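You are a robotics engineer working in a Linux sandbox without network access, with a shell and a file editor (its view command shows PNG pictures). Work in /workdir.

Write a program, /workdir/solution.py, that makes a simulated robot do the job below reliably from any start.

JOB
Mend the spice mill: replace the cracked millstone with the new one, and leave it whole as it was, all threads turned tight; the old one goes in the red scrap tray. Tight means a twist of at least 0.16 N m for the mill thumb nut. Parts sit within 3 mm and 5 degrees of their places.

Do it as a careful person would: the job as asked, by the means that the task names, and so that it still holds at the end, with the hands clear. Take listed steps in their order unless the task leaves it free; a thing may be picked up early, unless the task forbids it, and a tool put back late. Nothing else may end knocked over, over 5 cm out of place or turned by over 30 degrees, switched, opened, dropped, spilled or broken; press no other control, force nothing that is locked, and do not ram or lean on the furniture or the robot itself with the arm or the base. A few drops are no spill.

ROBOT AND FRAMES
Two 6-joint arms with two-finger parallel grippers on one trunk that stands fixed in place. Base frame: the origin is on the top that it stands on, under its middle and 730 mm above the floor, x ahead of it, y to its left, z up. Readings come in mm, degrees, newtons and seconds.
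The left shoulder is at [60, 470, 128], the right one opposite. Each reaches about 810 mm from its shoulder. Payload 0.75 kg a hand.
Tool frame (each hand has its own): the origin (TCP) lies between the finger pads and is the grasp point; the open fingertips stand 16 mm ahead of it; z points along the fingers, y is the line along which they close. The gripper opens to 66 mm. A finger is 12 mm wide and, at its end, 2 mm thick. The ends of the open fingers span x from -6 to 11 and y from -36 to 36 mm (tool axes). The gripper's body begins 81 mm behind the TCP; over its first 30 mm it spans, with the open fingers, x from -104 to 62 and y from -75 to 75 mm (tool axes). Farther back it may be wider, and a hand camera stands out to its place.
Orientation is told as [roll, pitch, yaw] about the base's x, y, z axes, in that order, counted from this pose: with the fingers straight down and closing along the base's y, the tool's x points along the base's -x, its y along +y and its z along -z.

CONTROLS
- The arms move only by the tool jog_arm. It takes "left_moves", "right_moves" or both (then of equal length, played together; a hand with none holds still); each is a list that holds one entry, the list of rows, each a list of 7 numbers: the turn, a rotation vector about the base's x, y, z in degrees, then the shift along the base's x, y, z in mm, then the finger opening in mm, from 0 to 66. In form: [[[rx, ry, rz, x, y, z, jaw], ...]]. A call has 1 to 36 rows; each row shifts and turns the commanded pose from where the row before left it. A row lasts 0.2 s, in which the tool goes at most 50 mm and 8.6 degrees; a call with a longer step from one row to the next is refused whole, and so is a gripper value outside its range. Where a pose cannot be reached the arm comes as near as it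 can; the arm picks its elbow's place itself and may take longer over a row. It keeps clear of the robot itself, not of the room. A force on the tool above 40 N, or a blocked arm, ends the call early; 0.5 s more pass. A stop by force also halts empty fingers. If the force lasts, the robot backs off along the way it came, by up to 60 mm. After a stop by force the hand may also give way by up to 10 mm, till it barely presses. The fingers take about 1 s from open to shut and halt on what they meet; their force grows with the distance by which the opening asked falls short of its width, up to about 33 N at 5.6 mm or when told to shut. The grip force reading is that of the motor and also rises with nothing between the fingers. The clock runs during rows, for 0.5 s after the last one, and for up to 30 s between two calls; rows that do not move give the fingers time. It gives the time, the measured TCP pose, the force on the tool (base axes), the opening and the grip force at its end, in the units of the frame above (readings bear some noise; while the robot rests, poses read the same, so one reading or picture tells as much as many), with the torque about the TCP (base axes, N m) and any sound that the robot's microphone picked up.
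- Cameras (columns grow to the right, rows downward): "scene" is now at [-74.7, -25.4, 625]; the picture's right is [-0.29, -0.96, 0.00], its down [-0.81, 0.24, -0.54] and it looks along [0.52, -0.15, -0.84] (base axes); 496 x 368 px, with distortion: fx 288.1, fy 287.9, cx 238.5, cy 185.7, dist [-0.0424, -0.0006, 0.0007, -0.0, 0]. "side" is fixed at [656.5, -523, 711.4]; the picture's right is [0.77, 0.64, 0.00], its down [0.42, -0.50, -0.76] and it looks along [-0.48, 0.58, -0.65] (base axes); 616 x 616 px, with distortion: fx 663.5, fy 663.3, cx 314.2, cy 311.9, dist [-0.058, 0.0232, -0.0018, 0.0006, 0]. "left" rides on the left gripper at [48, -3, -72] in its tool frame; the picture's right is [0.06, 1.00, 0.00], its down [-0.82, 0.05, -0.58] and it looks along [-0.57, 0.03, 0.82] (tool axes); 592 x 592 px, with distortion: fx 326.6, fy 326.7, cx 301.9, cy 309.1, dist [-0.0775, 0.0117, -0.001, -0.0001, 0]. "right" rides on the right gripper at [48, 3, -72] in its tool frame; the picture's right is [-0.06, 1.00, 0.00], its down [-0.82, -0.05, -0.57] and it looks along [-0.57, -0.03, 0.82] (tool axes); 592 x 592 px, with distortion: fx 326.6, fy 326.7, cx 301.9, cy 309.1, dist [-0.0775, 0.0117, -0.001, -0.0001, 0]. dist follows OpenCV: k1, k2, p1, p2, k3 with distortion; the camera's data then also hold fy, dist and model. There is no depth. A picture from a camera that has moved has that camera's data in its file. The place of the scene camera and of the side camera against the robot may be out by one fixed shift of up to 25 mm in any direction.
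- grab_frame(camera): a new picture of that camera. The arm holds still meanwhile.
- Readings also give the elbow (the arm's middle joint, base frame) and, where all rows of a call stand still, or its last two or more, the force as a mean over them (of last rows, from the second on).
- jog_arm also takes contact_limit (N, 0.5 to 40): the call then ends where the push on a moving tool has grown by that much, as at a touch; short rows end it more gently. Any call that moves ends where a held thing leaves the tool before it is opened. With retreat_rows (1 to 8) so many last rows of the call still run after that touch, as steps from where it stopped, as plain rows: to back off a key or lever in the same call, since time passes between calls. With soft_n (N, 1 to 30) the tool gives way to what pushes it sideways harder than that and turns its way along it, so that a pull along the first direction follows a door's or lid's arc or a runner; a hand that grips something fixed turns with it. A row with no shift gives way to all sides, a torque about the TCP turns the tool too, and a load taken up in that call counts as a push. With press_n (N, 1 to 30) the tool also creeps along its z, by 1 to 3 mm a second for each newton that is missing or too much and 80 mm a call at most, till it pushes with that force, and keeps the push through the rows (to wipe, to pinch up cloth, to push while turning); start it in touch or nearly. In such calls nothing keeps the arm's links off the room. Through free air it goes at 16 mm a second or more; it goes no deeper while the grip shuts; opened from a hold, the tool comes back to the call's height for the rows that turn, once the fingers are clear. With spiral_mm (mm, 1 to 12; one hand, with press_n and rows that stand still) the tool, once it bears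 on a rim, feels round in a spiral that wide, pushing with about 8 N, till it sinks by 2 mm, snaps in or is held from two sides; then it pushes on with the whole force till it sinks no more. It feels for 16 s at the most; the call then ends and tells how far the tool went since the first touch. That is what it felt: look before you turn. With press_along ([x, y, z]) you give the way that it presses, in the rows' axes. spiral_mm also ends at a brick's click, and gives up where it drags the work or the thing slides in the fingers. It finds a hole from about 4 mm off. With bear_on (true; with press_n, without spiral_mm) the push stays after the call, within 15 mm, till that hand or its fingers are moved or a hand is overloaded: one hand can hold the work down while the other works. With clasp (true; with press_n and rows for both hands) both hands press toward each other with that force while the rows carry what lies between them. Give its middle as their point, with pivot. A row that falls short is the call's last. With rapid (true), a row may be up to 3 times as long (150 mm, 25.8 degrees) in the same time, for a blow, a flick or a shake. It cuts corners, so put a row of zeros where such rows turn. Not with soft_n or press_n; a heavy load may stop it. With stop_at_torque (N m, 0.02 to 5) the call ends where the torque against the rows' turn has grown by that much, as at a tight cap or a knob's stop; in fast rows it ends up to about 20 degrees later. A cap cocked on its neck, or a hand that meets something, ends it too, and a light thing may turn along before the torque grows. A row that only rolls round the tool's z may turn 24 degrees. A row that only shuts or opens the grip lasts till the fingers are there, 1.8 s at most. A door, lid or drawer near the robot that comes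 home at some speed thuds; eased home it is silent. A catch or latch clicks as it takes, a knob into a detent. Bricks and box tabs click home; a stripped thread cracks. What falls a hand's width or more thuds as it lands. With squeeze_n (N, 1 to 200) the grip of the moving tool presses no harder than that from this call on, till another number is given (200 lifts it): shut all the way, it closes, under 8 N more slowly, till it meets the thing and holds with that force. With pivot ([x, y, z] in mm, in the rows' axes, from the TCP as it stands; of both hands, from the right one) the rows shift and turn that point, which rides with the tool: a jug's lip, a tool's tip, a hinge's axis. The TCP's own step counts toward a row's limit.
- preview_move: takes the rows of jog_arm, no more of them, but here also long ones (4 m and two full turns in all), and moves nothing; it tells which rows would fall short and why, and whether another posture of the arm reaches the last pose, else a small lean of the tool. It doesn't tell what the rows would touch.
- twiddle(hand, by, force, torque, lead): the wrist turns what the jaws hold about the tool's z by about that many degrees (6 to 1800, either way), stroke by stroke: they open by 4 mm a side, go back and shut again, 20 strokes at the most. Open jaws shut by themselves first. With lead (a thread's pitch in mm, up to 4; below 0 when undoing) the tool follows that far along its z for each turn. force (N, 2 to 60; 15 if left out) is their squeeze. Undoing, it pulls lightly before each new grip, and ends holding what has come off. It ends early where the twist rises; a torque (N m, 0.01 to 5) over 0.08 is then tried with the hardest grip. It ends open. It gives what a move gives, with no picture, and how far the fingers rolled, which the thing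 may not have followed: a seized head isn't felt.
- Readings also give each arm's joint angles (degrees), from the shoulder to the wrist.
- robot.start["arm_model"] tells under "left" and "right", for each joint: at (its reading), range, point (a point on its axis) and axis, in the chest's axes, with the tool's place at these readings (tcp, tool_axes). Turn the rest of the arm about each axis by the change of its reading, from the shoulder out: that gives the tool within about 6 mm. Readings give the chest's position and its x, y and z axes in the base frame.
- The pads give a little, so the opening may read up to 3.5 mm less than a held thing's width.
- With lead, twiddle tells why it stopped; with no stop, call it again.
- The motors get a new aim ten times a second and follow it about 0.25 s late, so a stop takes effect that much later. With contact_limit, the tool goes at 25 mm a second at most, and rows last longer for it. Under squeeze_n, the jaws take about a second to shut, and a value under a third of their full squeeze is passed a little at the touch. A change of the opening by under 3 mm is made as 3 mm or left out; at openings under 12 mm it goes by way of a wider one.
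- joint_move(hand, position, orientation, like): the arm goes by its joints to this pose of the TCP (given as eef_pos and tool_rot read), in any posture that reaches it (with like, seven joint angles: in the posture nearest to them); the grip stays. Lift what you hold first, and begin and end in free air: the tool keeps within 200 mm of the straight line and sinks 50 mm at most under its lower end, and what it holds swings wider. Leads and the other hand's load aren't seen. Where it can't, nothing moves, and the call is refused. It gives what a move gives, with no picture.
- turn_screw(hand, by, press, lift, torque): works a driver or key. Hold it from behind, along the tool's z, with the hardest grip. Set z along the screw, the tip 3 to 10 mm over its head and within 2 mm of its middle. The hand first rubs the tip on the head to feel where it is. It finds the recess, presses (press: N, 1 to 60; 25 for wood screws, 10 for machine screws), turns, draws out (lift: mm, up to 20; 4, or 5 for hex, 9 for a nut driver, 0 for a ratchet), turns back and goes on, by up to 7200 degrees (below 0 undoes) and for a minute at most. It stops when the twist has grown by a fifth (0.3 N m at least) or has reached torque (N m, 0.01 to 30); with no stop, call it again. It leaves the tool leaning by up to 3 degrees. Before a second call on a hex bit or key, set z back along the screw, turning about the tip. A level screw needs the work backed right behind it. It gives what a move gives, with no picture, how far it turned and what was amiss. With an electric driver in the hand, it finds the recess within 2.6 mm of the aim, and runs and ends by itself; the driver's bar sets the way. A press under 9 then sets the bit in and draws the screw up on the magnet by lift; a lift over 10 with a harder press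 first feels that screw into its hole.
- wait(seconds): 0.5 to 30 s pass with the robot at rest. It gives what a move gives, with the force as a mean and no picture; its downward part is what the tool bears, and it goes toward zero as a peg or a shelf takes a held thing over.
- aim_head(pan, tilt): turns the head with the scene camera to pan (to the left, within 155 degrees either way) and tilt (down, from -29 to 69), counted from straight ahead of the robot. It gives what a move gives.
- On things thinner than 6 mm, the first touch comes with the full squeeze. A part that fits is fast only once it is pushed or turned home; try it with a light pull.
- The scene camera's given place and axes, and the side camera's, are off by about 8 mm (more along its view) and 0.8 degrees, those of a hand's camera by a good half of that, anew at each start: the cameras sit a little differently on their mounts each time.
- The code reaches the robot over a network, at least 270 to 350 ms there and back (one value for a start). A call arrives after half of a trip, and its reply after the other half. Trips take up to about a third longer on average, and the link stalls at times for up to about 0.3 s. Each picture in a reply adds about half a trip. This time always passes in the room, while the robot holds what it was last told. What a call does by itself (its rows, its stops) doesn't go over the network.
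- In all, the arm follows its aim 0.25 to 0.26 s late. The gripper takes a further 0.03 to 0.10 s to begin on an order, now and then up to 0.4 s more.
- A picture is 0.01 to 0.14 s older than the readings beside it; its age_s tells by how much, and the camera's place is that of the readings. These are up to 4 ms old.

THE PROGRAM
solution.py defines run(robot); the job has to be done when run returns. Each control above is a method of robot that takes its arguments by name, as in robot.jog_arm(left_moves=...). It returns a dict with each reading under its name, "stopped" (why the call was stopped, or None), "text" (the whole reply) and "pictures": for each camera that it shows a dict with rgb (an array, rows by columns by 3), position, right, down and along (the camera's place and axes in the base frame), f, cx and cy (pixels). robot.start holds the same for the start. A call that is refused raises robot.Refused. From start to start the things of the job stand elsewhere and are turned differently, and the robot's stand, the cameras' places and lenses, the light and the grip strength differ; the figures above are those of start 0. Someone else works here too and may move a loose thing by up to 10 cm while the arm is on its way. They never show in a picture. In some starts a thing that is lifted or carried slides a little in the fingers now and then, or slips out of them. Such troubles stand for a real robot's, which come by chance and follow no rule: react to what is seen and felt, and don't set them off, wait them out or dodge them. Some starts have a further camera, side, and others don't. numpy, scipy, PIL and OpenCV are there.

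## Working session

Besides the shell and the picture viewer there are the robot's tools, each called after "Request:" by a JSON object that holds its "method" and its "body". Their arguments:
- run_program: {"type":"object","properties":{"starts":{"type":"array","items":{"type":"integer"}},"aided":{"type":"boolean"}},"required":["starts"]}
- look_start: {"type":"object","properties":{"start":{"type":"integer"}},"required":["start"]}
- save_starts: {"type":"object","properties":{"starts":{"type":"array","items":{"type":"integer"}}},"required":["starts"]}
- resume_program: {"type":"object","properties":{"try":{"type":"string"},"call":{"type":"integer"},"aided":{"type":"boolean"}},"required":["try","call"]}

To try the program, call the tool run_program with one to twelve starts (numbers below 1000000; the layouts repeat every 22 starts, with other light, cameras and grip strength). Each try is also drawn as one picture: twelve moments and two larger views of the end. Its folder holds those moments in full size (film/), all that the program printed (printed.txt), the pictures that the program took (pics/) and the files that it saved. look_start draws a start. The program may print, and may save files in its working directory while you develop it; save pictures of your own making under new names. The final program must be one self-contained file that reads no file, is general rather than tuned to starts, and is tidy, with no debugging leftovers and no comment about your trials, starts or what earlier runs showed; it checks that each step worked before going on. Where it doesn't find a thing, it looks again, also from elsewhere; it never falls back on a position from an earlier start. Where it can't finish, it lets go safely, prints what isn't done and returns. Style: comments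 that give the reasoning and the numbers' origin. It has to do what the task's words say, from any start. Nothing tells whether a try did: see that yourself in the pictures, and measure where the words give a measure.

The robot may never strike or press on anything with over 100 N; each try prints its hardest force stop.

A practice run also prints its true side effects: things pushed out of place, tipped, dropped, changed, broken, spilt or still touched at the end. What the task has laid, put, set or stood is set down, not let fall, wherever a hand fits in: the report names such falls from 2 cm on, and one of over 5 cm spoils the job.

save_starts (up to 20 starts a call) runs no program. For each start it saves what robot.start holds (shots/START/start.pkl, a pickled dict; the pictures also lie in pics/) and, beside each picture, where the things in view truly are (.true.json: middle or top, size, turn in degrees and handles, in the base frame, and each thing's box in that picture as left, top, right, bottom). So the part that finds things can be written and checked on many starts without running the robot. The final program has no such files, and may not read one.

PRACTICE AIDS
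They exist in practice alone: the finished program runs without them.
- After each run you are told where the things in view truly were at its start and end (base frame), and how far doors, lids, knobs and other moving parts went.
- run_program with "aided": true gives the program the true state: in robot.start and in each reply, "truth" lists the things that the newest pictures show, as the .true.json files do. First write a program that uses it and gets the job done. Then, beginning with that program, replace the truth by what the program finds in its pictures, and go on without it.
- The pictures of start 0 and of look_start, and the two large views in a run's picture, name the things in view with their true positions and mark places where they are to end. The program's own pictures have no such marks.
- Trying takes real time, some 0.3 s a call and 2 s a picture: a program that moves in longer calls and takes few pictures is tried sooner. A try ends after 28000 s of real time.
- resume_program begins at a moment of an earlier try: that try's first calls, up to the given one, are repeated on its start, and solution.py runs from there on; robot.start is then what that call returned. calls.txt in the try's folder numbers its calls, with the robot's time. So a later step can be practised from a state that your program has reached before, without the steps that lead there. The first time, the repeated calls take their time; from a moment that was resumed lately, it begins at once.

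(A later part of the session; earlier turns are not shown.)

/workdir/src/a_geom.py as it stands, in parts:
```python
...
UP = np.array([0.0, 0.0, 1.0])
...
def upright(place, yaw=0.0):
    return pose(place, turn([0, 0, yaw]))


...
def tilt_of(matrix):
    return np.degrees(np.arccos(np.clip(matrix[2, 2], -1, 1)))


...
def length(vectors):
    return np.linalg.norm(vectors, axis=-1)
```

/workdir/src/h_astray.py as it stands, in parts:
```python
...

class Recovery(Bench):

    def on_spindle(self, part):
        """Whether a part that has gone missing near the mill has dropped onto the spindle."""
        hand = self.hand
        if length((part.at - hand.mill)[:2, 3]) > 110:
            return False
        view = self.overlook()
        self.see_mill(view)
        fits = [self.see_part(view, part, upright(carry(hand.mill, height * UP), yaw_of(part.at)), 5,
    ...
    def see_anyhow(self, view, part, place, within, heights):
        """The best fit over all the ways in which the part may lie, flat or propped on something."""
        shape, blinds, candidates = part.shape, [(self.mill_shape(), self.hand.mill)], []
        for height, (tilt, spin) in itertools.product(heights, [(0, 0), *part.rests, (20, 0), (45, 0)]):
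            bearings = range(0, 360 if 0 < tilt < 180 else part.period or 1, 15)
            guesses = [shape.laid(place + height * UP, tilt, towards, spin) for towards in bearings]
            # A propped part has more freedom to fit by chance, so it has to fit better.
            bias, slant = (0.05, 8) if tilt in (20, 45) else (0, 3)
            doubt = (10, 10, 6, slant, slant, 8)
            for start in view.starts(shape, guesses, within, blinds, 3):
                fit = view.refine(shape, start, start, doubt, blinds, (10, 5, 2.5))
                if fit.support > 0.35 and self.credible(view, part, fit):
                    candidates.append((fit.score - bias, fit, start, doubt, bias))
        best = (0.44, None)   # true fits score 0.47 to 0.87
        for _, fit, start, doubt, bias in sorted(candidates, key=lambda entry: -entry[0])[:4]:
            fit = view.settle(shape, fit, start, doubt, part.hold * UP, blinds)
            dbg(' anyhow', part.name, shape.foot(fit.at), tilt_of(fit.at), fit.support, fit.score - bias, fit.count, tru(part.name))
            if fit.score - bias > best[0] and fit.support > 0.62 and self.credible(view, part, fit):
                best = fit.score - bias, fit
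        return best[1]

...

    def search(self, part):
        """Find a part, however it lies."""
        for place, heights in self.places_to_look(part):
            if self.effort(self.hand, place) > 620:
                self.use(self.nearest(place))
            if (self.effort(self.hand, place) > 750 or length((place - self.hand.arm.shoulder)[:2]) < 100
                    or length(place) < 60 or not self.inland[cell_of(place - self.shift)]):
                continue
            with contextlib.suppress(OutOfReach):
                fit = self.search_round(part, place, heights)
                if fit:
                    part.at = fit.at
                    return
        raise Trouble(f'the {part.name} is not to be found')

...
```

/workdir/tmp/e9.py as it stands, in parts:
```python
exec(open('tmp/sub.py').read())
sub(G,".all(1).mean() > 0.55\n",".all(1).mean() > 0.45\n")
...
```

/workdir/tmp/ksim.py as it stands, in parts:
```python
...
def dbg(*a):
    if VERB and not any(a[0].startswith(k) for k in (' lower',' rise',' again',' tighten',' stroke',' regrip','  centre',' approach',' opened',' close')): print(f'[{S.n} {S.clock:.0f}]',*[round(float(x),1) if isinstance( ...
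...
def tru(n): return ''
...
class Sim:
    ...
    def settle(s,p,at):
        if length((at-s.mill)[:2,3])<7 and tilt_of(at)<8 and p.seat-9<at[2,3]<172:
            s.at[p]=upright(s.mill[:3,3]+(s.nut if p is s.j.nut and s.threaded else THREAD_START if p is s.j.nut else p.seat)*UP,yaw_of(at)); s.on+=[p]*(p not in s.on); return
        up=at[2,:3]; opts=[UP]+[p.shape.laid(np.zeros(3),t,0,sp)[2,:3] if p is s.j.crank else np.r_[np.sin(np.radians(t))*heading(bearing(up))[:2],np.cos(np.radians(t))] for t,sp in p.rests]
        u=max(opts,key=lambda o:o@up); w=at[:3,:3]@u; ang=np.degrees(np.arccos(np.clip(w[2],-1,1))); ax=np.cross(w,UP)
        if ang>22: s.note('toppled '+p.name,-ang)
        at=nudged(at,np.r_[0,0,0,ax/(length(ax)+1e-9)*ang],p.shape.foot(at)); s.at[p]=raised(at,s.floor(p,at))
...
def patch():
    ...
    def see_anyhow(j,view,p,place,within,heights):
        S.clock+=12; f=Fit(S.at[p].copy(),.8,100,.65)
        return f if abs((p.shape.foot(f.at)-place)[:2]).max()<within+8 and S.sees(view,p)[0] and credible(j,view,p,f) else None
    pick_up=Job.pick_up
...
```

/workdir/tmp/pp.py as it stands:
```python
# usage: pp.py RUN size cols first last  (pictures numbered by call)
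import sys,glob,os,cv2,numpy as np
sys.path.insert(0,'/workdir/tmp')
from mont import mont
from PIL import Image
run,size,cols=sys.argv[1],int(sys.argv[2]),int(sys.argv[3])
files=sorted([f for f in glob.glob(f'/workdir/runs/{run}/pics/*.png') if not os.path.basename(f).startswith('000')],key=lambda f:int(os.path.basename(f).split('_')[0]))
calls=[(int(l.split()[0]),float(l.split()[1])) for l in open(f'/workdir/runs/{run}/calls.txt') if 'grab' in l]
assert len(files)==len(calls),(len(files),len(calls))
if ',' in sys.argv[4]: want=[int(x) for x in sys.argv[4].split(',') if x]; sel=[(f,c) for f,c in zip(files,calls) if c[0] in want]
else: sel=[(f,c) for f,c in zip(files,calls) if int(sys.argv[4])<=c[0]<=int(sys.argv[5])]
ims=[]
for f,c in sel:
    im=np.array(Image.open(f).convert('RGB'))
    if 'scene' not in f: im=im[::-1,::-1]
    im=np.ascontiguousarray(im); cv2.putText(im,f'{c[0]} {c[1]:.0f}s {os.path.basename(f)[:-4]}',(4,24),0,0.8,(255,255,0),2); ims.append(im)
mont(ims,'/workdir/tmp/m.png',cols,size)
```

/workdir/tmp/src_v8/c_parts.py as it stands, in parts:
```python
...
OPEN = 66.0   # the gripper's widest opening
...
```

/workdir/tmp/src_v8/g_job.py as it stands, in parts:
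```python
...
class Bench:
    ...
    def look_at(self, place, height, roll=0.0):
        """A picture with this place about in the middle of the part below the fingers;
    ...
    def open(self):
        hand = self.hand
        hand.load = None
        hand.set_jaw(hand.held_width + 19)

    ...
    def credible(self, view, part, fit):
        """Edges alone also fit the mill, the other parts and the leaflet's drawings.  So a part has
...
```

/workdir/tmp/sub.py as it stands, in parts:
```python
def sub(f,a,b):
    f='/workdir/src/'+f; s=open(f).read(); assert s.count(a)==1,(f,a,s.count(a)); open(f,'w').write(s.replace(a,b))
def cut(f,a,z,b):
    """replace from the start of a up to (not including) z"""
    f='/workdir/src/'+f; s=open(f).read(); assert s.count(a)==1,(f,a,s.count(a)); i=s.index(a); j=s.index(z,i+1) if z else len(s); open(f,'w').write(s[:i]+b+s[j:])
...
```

```bash
cd /workdir; cat tmp/sub.py; cat > tmp/e10.py <<'EOF'
exec(open('tmp/sub.py').read())
sub(H,'''class Recovery(Bench):
''','''def convincing(fit):
    """From close by true fits score 0.47 to 0.87.  From afar a polished part can score as little as a chance fit."""
    return fit.score > 0.44 and fit.support > 0.62


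class Recovery(Bench):
''')
sub(H,'''"""The best fit over all the ways in which the part may lie, flat or propped on something."""''',
 '''"""Fits for all the ways in which the part may lie, flat or propped: the best at each spot, in order."""''')
cut(H,'''        best = (0.44, None)''','''    def search(self, part):''','''        fits = []
        for _, fit, start, doubt, bias in sorted(candidates, key=lambda entry: -entry[0])[:4]:
            fit = view.settle(shape, fit, start, doubt, part.hold * UP, blinds)
            fit.score -= bias
            dbg(' anyhow', part.name, shape.foot(fit.at), tilt_of(fit.at), fit.support, fit.score, fit.count, tru(part.name))
            if fit.score > 0.37 and fit.support > 0.55 and self.credible(view, part, fit):
                fits.append(fit)
        fits.sort(key=lambda fit: (not convincing(fit), -fit.score))
        return [fit for k, fit in enumerate(fits)
                if all(length(shape.foot(fit.at) - shape.foot(better.at)) > 25 for better in fits[:k])]

    def search_round(self, part, place, heights):
        """Look for a part near a place: first from afar, then from close by unless it plainly stands upright."""
        hand, last = self.hand, part.at
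        hand.jaw = OPEN
        # The hand cannot look from closer to its shoulder than 170 mm; the picture takes in 120 mm all round.
        away = (place - hand.arm.shoulder) * [1, 1, 0]
        place = place + away * max(0, 170 / length(away) - 1)
        for fit in self.see_anyhow(self.look_at(place, 170), part, place, 120, heights)[:2]:
            if convincing(fit) and fit.support > 0.78 and tilt_of(fit.at) < 5:
                return fit
            foot = part.shape.foot(fit.at)
            for roll in (0, 70, -70) if convincing(fit) else (0,):
                part.at = fit.at   # so that the hand keeps clear of it
                view = self.look_at(foot, 3 * min(part.radius, 35) + 12, roll)
                close = self.see_anyhow(view, part, foot * [1, 1, 0], 15, (2, foot[2]) if foot[2] > 8 else (2,))
                if close and convincing(close[0]):
                    return close[0]
        part.at = last
        return None

''')
EOF
python3 tmp/e10.py; sed -i 's/return f if abs((p.shape.foot(f.at)-place)\[:2\]).max()<within+8 and S.sees(view,p)\[0\] and credible(j,view,p,f) else None/return [f] if abs((p.shape.foot(f.at)-place)[:2]).max()<within+8 and S.sees(view,p)[0] and credible(j,view,p,f) else []/' tmp/ksim.py; sed -n 190,193p tmp/ksim.py; python3 tmp/mk.py; python3 tmp/names.py; sed -n 60,115p src/h_astray.py; grep -n "def look_at" -A25 src/g_job.py
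```

```text
def sub(f,a,b):
    f='/workdir/src/'+f; s=open(f).read(); assert s.count(a)==1,(f,a,s.count(a)); open(f,'w').write(s.replace(a,b))
def cut(f,a,z,b):
    """replace from the start of a up to (not including) z"""
    f='/workdir/src/'+f; s=open(f).read(); assert s.count(a)==1,(f,a,s.count(a)); i=s.index(a); j=s.index(z,i+1) if z else len(s); open(f,'w').write(s[:i]+b+s[j:])
A,B,C,D,E,F,G,H,I='a_geom.py b_shape.py c_parts.py d_view.py e_hand.py f_scene.py g_job.py h_astray.py i_job.py'.split()
    def see_anyhow(j,view,p,place,within,heights):
        S.clock+=12; f=Fit(S.at[p].copy(),.8,100,.65)
        return [f] if abs((p.shape.foot(f.at)-place)[:2]).max()<within+8 and S.sees(view,p)[0] and credible(j,view,p,f) else []
    pick_up=Job.pick_up
undefined set()
attrs set()
unused set()
        yield from ((last + 170 * heading(angle), (2,)) for angle in range(0, 360, 60))

    def see_anyhow(self, view, part, place, within, heights):
        """Fits for all the ways in which the part may lie, flat or propped: the best at each spot, in order."""
        shape, blinds, candidates = part.shape, [(self.mill_shape(), self.hand.mill)], []
        for height, (tilt, spin) in itertools.product(heights, [(0, 0), *part.rests, (20, 0), (45, 0)]):
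            bearings = range(0, 360 if 0 < tilt < 180 else part.period or 1, 15)
            guesses = [shape.laid(place + height * UP, tilt, towards, spin) for towards in bearings]
            # A propped part has more freedom to fit by chance, so it has to fit better.
            bias, slant = (0.05, 8) if tilt in (20, 45) else (0, 3)
            doubt = (10, 10, 6, slant, slant, 8)
            for start in view.starts(shape, guesses, within, blinds, 3):
                fit = view.refine(shape, start, start, doubt, blinds, (10, 5, 2.5))
                if fit.support > 0.35 and self.credible(view, part, fit):
                    candidates.append((fit.score - bias, fit, start, doubt, bias))
        fits = []
        for _, fit, start, doubt, bias in sorted(candidates, key=lambda entry: -entry[0])[:4]:
            fit = view.settle(shape, fit, start, doubt, part.hold * UP, blinds)
            fit.score -= bias
            dbg(' anyhow', part.name, shape.foot(fit.at), tilt_of(fit.at), fit.support, fit.score, fit.count, tru(part.name))
            if fit.score > 0.37 and fit.support > 0.55 and self.credible(view, part, fit):
                fits.append(fit)
        fits.sort(key=lambda fit: (not convincing(fit), -fit.score))
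        return [fit for k, fit in enumerate(fits)
                if all(length(shape.foot(fit.at) - shape.foot(better.at)) > 25 for better in fits[:k])]

    def search_round(self, part, place, heights):
        """Look for a part near a place: first from afar, then from close by unless it plainly stands upright."""
        hand, last = self.hand, part.at
        hand.jaw = OPEN
        # The hand cannot look from closer to its shoulder than 170 mm; the picture takes in 120 mm all round.
        away = (place - hand.arm.shoulder) * [1, 1, 0]
        place = place + away * max(0, 170 / length(away) - 1)
        for fit in self.see_anyhow(self.look_at(place, 170), part, place, 120, heights)[:2]:
            if convincing(fit) and fit.support > 0.78 and tilt_of(fit.at) < 5:
                return fit
            foot = part.shape.foot(fit.at)
            for roll in (0, 70, -70) if convincing(fit) else (0,):
                part.at = fit.at   # so that the hand keeps clear of it
                view = self.look_at(foot, 3 * min(part.radius, 35) + 12, roll)
                close = self.see_anyhow(view, part, foot * [1, 1, 0], 15, (2, foot[2]) if foot[2] > 8 else (2,))
                if close and convincing(close[0]):
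                    return close[0]
        part.at = last
        return None

    def search(self, part):
        """Find a part, however it lies."""
        for place, heights in self.places_to_look(part):
            if self.effort(self.hand, place) > 620:
                self.use(self.nearest(place))
            if (self.effort(self.hand, place) > 750 or length((place - self.hand.arm.shoulder)[:2]) < 100
                    or length(place) < 60 or not self.inland[cell_of(place - self.shift)]):
                continue
            with contextlib.suppress(OutOfReach):
                fit = self.search_round(part, place, heights)
255:    def look_at(self, place, height, roll=0.0):
256-        """A picture with this place about in the middle of the part below the fingers;
257-        from higher up or farther back if something is in the gripper's way."""
258-        arm, options = self.hand.arm, []
259-        for up, back in sorted(itertools.product((0, 30, 60, 100), (0, 35, 70)), key=sum):
260-            point = np.array([-15 - back, 0, height + up])
261-            goal = arm.stance(place, point, arm.lean_for([place + 15 * UP], point + [15, 0, 0]), roll)
262-            options.append((self.crowding(goal, self.hand.jaw, room=(12, 7)), goal))
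263-            if options[-1][0] < 1:
264-                break
265-        self.travel(min(options, key=lambda option: option[0])[1])
266-        return self.hand.look()
267-
268-    def overlook(self, roll=0.0, height=135.0):
269-        return self.look_at(carry(self.hand.mill, 90 * UP), height, roll)
270-
271-    def find_mill(self):
272-        """Look at the mill from above; if it has been moved, search wider and from other sides."""
273-        self.hand.jaw = OPEN
274-        for roll, height, doubt in ((0, 135, 4), (0, 165, 15), (0, 165, 45), (60, 165, 45), (-60, 165, 45)):
275-            view = self.overlook(roll, height)
276-            if self.see_mill(view, doubt):
277-                if doubt > 10:
278-                    view = self.overlook()
279-                    self.see_mill(view)
280-                return view
```

```bash
cd /workdir; sed -n 1,254p src/g_job.py
```

```text
# --------------------------------------------------------------------------
# The bench: what is where, and how a hand sees, takes and puts a part.
# --------------------------------------------------------------------------

PAD = np.array([2.0, 0.0, 11.0])   # where the pads bear, in the tool frame: they toe in at their tips
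CLEAR = SPINDLE_TOP + 16           # a height that passes over the spindle and the crank's knob
LOW = 90.0                         # a height that passes over the parts on the table
ROLL = 162.0                       # the last joint stops at 170 degrees either way
HEAD = (0, 68)                     # pan and tilt at which the scene camera takes in most of the table


def leaning(place, towards, lean, point=PAD):
    """The tool with its pads at a place, its fingers pointing down and by 'lean' towards a bearing."""
    rotation = turn(-lean * heading(towards + 90)) @ turn(towards * UP) @ FINGERS_DOWN
    return pose(place - rotation @ point, rotation)


class Bench:

    def __init__(self, robot):
        self.robot = robot
        self.hands = [Hand(robot, side) for side in ('left', 'right')]
        self.hand = None          # the hand that is at work
        self.old_stone = Part('cracked millstone', STONE, 42, 52, 29, 26, 200, (163,), 60)
        self.new_stone = Part('new millstone', STONE, 42, 52, 29, 26, 200, (163,), 60)
        self.sleeve = Part('drive sleeve', SLEEVE, 12.4, 85, 44, 20, 200, (154, 93), 60, [(91, 0)])
        self.hood = Part('mill hood', HOOD, 49.8, 33.8, 62, 46, 200, (52,), None, [(90, 0), (137, 0), (180, 0)])
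        self.hopper = Part('mill hopper', HOPPER, 28.7, 92, 26, 57.4, 15, (102,), None, [(54, 0), (90, 0), (180, 0)])
        self.crank = Part('mill crank', CRANK, 45, 140.3, 8.5, 26, 200, (151,), 360, [(90, 90), (90, -90)])
        self.nut = Part('mill thumb nut', NUT, 14.9, 152.8, 9.5, 30, 200, (163,), None, [(90, 0), (180, 0)])
        self.fitted = [self.old_stone, self.sleeve, self.hood, self.hopper, self.crank, self.nut]
        self.parts = self.fitted + [self.new_stone]
        self.mill = None          # the mill as the scene camera first saw it
        self.tray = None
        self.shift = np.zeros(3)  # from the scene camera's places to those noted for the tray and the parts
        self.crank_yaw = None     # the way the crank pointed at first, in the mill's frame
        self.leaflet = None       # for each cell of a ground plan, the distance to the leaflet, below 0 inside
        self.inland = None        # and that to the table's edge
        self.bare = None          # the cells that were bare table at first

    # ---- Seeing from the head ----

    def survey(self):
        """The table as the head sees it, with the arms out of the picture unless they hold a part."""
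        for hand in self.hands:
            if not hand.load:
                self.rest(hand)
        return Plan(View(self.robot.grab_frame(camera='scene')['pictures']['scene']))

    def find_things(self):
        """Find the mill, the tray and the new stone, turning the head if need be."""
        mill = tray = stone = None
        for pan, tilt in (HEAD, (0, 55), (30, 62), (-30, 62), (60, 68), (-60, 68)):
            self.robot.aim_head(pan=pan, tilt=tilt)
            plan = self.survey()
            if (pan, tilt) == HEAD:
                self.leaflet = room_round(plan.leaflet()) - room_round(~plan.leaflet())
                self.inland, self.bare = room_round(plan.top == 0), plan.bare
            mill = mill or plan.find(self.mill_shape([self.crank]), 'brass', 70, 52, range(0, 90, 15))
            tray = tray or plan.find(TRAY, 'red', 15, 78, range(0, 180, 15))
            stone = stone or plan.find(STONE, 'white', 25, 42, (0, 20, 40))
            if mill and tray and stone:
                break
        else:
            raise Trouble('the mill, the tray or the new stone is not in view')
        if (pan, tilt) != HEAD:
            self.robot.aim_head(pan=HEAD[0], tilt=HEAD[1])
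        dbg('scene', mill.at[:3, 3], mill.support, tray.at[:3, 3], tray.support, stone.at[:3, 3], stone.support)
        self.mill, self.tray, self.new_stone.at = mill.at, flat(tray.at), flat(stone.at)

    def spot_costs(self, hand, spots, mill):
        """How ill each place suits an arm.  It should be near the mill and in easy reach, and the
        arm and its way there should keep the gripper's 130 mm from the leaflet and the mill."""
        shoulder = hand.arm.shoulder * [1, 1, 0]
        reach, arm, way = length(spots - shoulder), *(np.linspace(end, spots, 12) for end in (shoulder, mill))
        tall = np.minimum(self.leaflet[cell_of(arm)].min(0), self.leaflet[cell_of(way[4:])].min(0))
        lacks = [(3, 110 - self.inland[cell_of(spots)]), (10, reach - 480), (10, 130 - tall),
                 (20, 145 - length(arm - mill).min(0)), (3, 230 - length(way - shoulder).min(0))]
        cost = (length(spots - mill) + abs(reach - 350) + 2 * self.effort(hand) + 80 * (hand is not self.hand)
                + sum(weight * np.maximum(0, lack) for weight, lack in lacks))
        # The waist stops at 175 degrees, so places right behind the shoulder are out.
        return np.where((reach < 200) | (reach > 560) | (spots[:, 0] < shoulder[0] - 0.8 * reach), np.inf, cost)

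    def free_spot(self, part, hands):
        """One of these hands, and for it a place with bare table for the part and
        the fingers round it.  The place is as the scene camera has it."""
        room, need = room_round(~self.survey().bare), max(part.radius + 22, 58)
        mill, ground = self.hand.mill[:3, 3] - self.shift, GROUND + self.shift
        under_post = np.clip(ground, post_at(400) * [1, 0, 0], 0)
        spots = GROUND[(room > need - 15) & (length(ground - under_post) > BERTH) & (length(GROUND - mill) < 600)]
        best = np.inf, None, None
        for hand in hands if len(spots) else ():
            costs = self.spot_costs(hand, spots, mill) + 30 * np.maximum(0, need - room[cell_of(spots)])
            # The best few are tried with the gripper's own shape.
            for _ in range(20):
                cost, spot = costs.min(), spots[costs.argmin()]
                if cost >= best[0]:
                    break
                at = part.shape.laid(spot + self.shift, 0, bearing(spot - hand.arm.shoulder))
                goal = self.grasp(part, at, self.lean(part, spot, arm=hand.arm), arm=hand.arm)
                cost += 15 * self.crowding(goal, part.opening, part) + 300 * (not hand.gets_to(goal))
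                best = (cost, hand, spot) if cost < best[0] else best
                costs[length(spots - spot) < 20] = np.inf
        if not best[1]:
            raise Trouble('there is no free place on the table')
        dbg(' spot', best[1].side, best[2], room[cell_of(best[2])], best[0])
        return best[1:]

    # ---- Seeing from the hand ----

    def mill_shape(self, without=()):
        return Shape([BASE] + [(part.shape, part.on_mill) for part in self.fitted if part not in without], 163)

    def see_fingers(self, view):
        """The fingers in the hand's picture tell how its camera sits.  Their cut-outs
        also fit fairly well, so the search goes on until nearly every edge point fits."""
        hand, fingers = self.hand, Fingers(self.hand.width)
        view.blinds = []
        shifts = itertools.product((0, -4, 4, -8, 8), (0, -4, 4, -8, 8), (0, -7, 7, -14, 14))
        for shift in sorted(shifts, key=lambda shift: length(np.divide(shift, (1, 1, 2)))):
            fit = view.refine(fingers, pose(view.at[:3, :3] @ shift) @ hand.at, hand.at,
                              (6, 6, 6, 0.7, 0.7, 0.7), reaches=(14, 7, 3, 2))
            if fit.support > 0.92:
                dbg(' fingers', gap_between(hand.at, fit.at), fit.support)
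                hand.learn(view, fingers, fit, hand.tool_for, (0.3, 0.3, 0.4, 0.15, 0.15, 0.15))
                break
        view.blinds = [(fingers, hand.at)]
        return fit.support > 0.92

    def see_mill(self, view, doubt=3.0, without=()):
        """Fit the mill, expected within about 'doubt' mm, and learn from it."""
        hand, shape = self.hand, self.mill_shape(without)
        doubts = (doubt,) * 2 + (min(doubt, 15),) + (min(1 + doubt / 5, 4),) * 2 + (1 + doubt / 2,)
        fit = max((view.find(shape, raised(hand.mill, lift), doubts, 2.5 * doubt, (0, -20, 20) if doubt > 20 else (0,))
                   for lift in ((0, -15, 15) if doubt > 10 else (0,))), key=lambda fit: fit.score)
        if doubt > 10 and fit.support < 0.65:
            fit = view.settle(shape, fit, hand.mill, doubts, 90 * UP)
        dbg(' mill', gap_between(hand.mill, fit.at, 150 * UP), fit.support, fit.count, tru('spice mill base'))
        # A true fit has 0.55 to 0.9 of its points on edges, a chance one under 0.35.
        if fit.support < (0.55 if doubt > 10 else 0.45) or fit.count < 40:
            return False
        moved = length(gap_between(hand.mill, fit.at)[[0, 1, 5]])
        if hand.trained and moved > 3:
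            hand.loosen(moved)
        hand.learn(view, shape, fit, hand.mill_for, (0.3, 0.3, 0.5, 0.2, 0.2, 0.3))
        return True

    def seek_mill(self, view, doubt, without=()):
        """Fit the mill, searching wider if need be.  A held hood can hide all but some
        50 of its 700 edge points; if these give no fit, the look before has to do."""
        hidden = self.hand.load and len(view.outline(self.mill_shape(), self.hand.mill)[0]) < 100
        if not any(self.see_mill(view, wider, without) or hidden for wider in sorted({doubt, 15, 45})):
            raise Trouble('the mill is not in view')

    def see_part(self, view, part, guess, within, yaws=(0,), blinds=(), slant=3, least=0.6):
        doubt = (max(within, 2),) * 2 + (1 + slant, slant, slant, 8 if len(yaws) == 1 else 180)
        fit = view.find(part.shape, guess, doubt, within, yaws, blinds, tries=4)
        fit = view.settle(part.shape, fit, guess, doubt, part.hold * UP, blinds)
        dbg(' part', part.name, fit.at[:3, 3], gap_between(guess, fit.at), fit.support, fit.count, tru(part.name))
        return fit if fit.support > least and fit.count > 30 else None

    def see_on_mill(self, view, part, yaws=(0,)):
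        """Measure how a part sits on the mill.  One picture gives depth to 1.5 mm only, and
        less for the white stone, so the part is fitted again at just the height of its seat.
        That fit counts unless the free one is elsewhere and clearly better."""
        mill, blinds = self.hand.mill, [(self.mill_shape([part]), self.hand.mill)]
        fit = self.see_part(view, part, mill @ part.on_mill, 3, yaws, blinds, least=0.5)
        if fit and part is not self.nut:
            near, droop = abs(fit.at[2, 3] - part.seat) < 3.5, 4 if part is self.crank else 0.3
            level = raised(flat(fit.at) if near else upright(mill[:3, 3], yaw_of(fit.at)), part.seat)
            pinned = view.refine(part.shape, fit.at if near else level, level, (3, 3, 0.2, droop, droop, 8), blinds)
            fit = pinned if near or pinned.score > fit.score - 0.05 else fit
        if fit:
            part.on_mill = inverse(mill) @ fit.at
        return fit

    def see_load(self):
        """Look, and measure how the held part sits in the fingers; it may have slid in them."""
        hand, part = self.hand, self.hand.load
        view, doubt, fits = hand.look(), (3, 3, 3, 6, 6, 6), []
        # The fingers centre what they hold.
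        guess = hand.at @ pose([0, -carry(hand.grip, hand.handle)[1], 0]) @ hand.grip
        # It may have swung about the pads, or turned about its own axis.
        turns = [(0, 0), (10, 0), (-10, 0)] + [(0, spin) for spin in (12, -12) if part.period]
        for slide, (swing, spin) in itertools.product(np.arange(0, part.shape.height - part.hold + 4, 6), turns):
            start = nudged(guess, np.r_[-slide * guess[:3, 2], swing * hand.at[:3, 1] + spin * guess[:3, 2]],
                           carry(hand.at, PAD))
            fit = view.refine(part.shape, start, start, doubt, reaches=(12, 6, 2.5))
            fits.append(view.settle(part.shape, fit, start, doubt, hand.handle))
            if fits[-1].support > 0.72:
                break
        fit = max(fits, key=lambda fit: fit.score)
        dbg(' load', part.name, gap_between(guess, fit.at), fit.support, fit.count, (inverse(hand.at) @ fit.at)[:3, 3], np.degrees((inverse(hand.at) @ fit.at)[:2, 2]), tru(part.name), len(fits))
        if fit.support < 0.55:
            raise Trouble(f'the {part.name} is not in the hand')
        hand.grip, hand.held_width = inverse(hand.at) @ fit.at, hand.width
        view.blinds.append((part.shape, fit.at))
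        return view

    # ---- Getting about ----

    def rest(self, hand):
        """Straight ahead of its shoulder and high up, an arm is out of the way and out of the picture."""
        goal = hand.arm.stance(hand.arm.shoulder * [1, 1, 0] + [330, 0, 320], np.zeros(3))
        if length(hand.at[:2, 3] - goal[:2, 3]) > 60:
            hand.go(hand.arm.above(hand.at, max(0, 320 - hand.at[2, 3])))
            hand.go(goal)

    def underside(self, at):
        """The height of the lowest point of the fingers and their load."""
        hand = self.hand
        tips = carry(at, [0, 0, 20])[2]
        return min(tips, hand.load.shape.foot(at @ hand.grip)[2] - 2) if hand.load else tips

    def crowding(self, at, opening, part=None, room=(3, 14)):
        """By how many mm in all the gripper at this pose lacks the room that is wanted round its fingers
        and round its body; an overlap counts threefold.  The part that it is after does not count."""
        fingers = Fingers(opening).hull()
        points, wanted = carry(at, np.vstack([fingers, GRIPPER])), np.repeat(room, [len(fingers), len(GRIPPER)])
        things = [(self.mill_shape([part]), self.hand.mill), (WALLS, self.tray), (POST, np.eye(4))]
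        things += [(FOOT, pose(hand.arm.shoulder * [1, 1, 0])) for hand in self.hands]
        things += [(other.shape, other.at) for other in self.parts if other not in (part, *self.fitted)]
        gaps = [shape.gaps(carry(inverse(place), points)) for shape, place in things]
        # The leaflet stands like a tent, its faces leaning in by more than 1 in 4.
        gaps += [self.leaflet[cell_of(points - self.shift)] + points[:, 2] / 4,
                 np.r_[wanted[:len(fingers)], points[len(fingers):, 2]]]
        return sum(max(0, (wanted - gap).max()) + 2 * max(0, -gap.min()) for gap in gaps)

    def travel(self, goal):
        """Up, then across to above the goal, then down to it."""
        hand = self.hand
        start, end = hand.at[:3, 3], goal[:3, 3]
        if length((end - start)[:2]) > 30 or length(gap_between(hand.at, goal)[3:]) > 20:
            way = np.linspace(start, end, 20)
            berth = 150 + 100 * max(length(at[:2, 2]) for at in (hand.at, goal))   # a leaning hand needs more
            level = CLEAR if length((way - hand.mill[:3, 3])[:, :2]).min() < berth else LOW
            if self.underside(hand.at) < level - 8:
                hand.go(hand.arm.above(hand.at, level - self.underside(hand.at)), pace=20)
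            hand.go(hand.arm.above(goal, max(0, level - self.underside(goal))))
        if abs(gap_between(hand.goal, goal)).max() > 0.1:
            hand.go(goal, pace=25)

    def approach(self, goal, point):
        """Come to rest in free air at this pose, slantwise from above, so that
        all joints have taken up their slack and none has to come back."""
        hand = self.hand
        self.travel(hand.aside(raised(goal, 48), 14))
        hand.go(hand.aside(raised(goal, 16), 4), pace=12)
        for height, share, gain in ((8, 1.5, 0.9), (3, 0.4, 0.6), (0, 0, 0.5)):
            hand.step(hand.aside(raised(goal, height), share), point, gain)
        dbg(' approach', gap_between(goal, hand.at, point))
```

```bash
cd /workdir; grep -n grab runs/029_start65/calls.txt | awk '{split($1,a,":"); printf "%s(%s) ", a[1], $2}'; ls runs/029_start65; ls runs/029_start65/pics | head -30 | tr '\n' ' '; ls shots | tr '\n' ' '
```

```text
8(11.0) 10(22.2) 12(31.0) 14(39.4) 16(45.0) 18(48.7) 21(59.2) 28(76.8) 39(102.6) 47(122.7) 55(143.6) 60(161.1) 67(180.7) 74(200.6) 80(218.6) 91(237.5) 99(255.1) 114(271.9) 117(280.1) 123(291.6) 135(308.3) 143(324.3) 163(346.4) 166(353.8) 168(359.9) 170(367.0) 172(375.5) 174(380.7) 180(390.2) 199(416.2) 207(434.2) 220(452.8) 223(461.6) 230(475.4) 253(508.2) 261(522.0) 277(540.2) 280(548.1) 286(560.5) 307(588.7) 315(603.0) 330(620.3) 334(635.1) 337(640.6) 345(653.7) 367(683.5) 375(696.6) 376(697.6) 395(721.0) 399(735.3) 402(740.6) 408(749.5) 420(764.1) 423(771.3) 429(780.0) 450(804.7) 465(825.0) 474(838.2) 475(838.7) 478(845.1) 484(854.1) 498(870.8) 505(885.0) 533(916.6) 542(928.6) 543(929.1) 546(934.9) 552(944.3) 563(957.9) 566(965.9) 572(974.9) 602(1011.2) 610(1022.4) 611(1022.9) 614(1028.7) 620(1038.0) 632(1052.5) 639(1070.1) 658(1099.3) 659(1104.9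) 669(1123.7) 673(1138.4) 676(1146.2) 685(1157.1) 688(1178.8) 694(1189.3) 712(1210.8) 720(1226.2) 737(1247.7) 739(1261.7) 748(1272.6) 751(1293.0) 757(1306.4) 775(1328.0) 783(1344.3) 800(1365.7) 802(1378.4) 804(1384.1) 810(1394.1) 820(1405.6) 827(1421.8) 842(1440.2) 851(1458.8) 852(1459.3) 855(1465.5) 861(1474.3) 871(1486.0) 878(1504.2) 884(1514.2) 897(1529.7) 903(1545.2) 905(1552.7) 911(1559.2) 918(1576.8) 935(1598.1) 937(1605.4) 943(1614.7) 953(1626.5) 960(1644.7) 966(1655.5) 979(1671.3) 992(1688.7) 995(1701.9) 997(1712.6) 1001(1719.0) 1010(1731.8) 1016(1739.9) 1020(1745.6) 1025(1752.8) 1030(1757.7) 1036(1765.8) 1039(1768.6) calls.txt
film
film.png
pics
printed.txt
solution.py
000_left.json 000_left.png 000_right.json 000_right.png 000_scene.json 000_scene.png 000_side.json 000_side.png 009_scene.json 009_scene.png 012_left.json 012_left.png 015_left.json 015_left.png 018_left.json 018_left.png 021_left.json 021_left.png 023_left.json 023_left.png 028_scene.json 028_scene.png 037_left.json 037_left.png 052_left.json 052_left.png 063_left.json 063_left.png 073_left.json 073_left.png 0 1 10 11 12 13 14 15 16 17 18 19 2 22 23 3 32 35 4 5 6 60 65 66 7 8 9 
```

```bash
cd /workdir; python3 tmp/pp.py 029_start65 400 4 "632,639,658,659,669,673,676,685,688,694,712,720,737,739,748,751,757,775,783,800,"
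```

```text
(no output)
```

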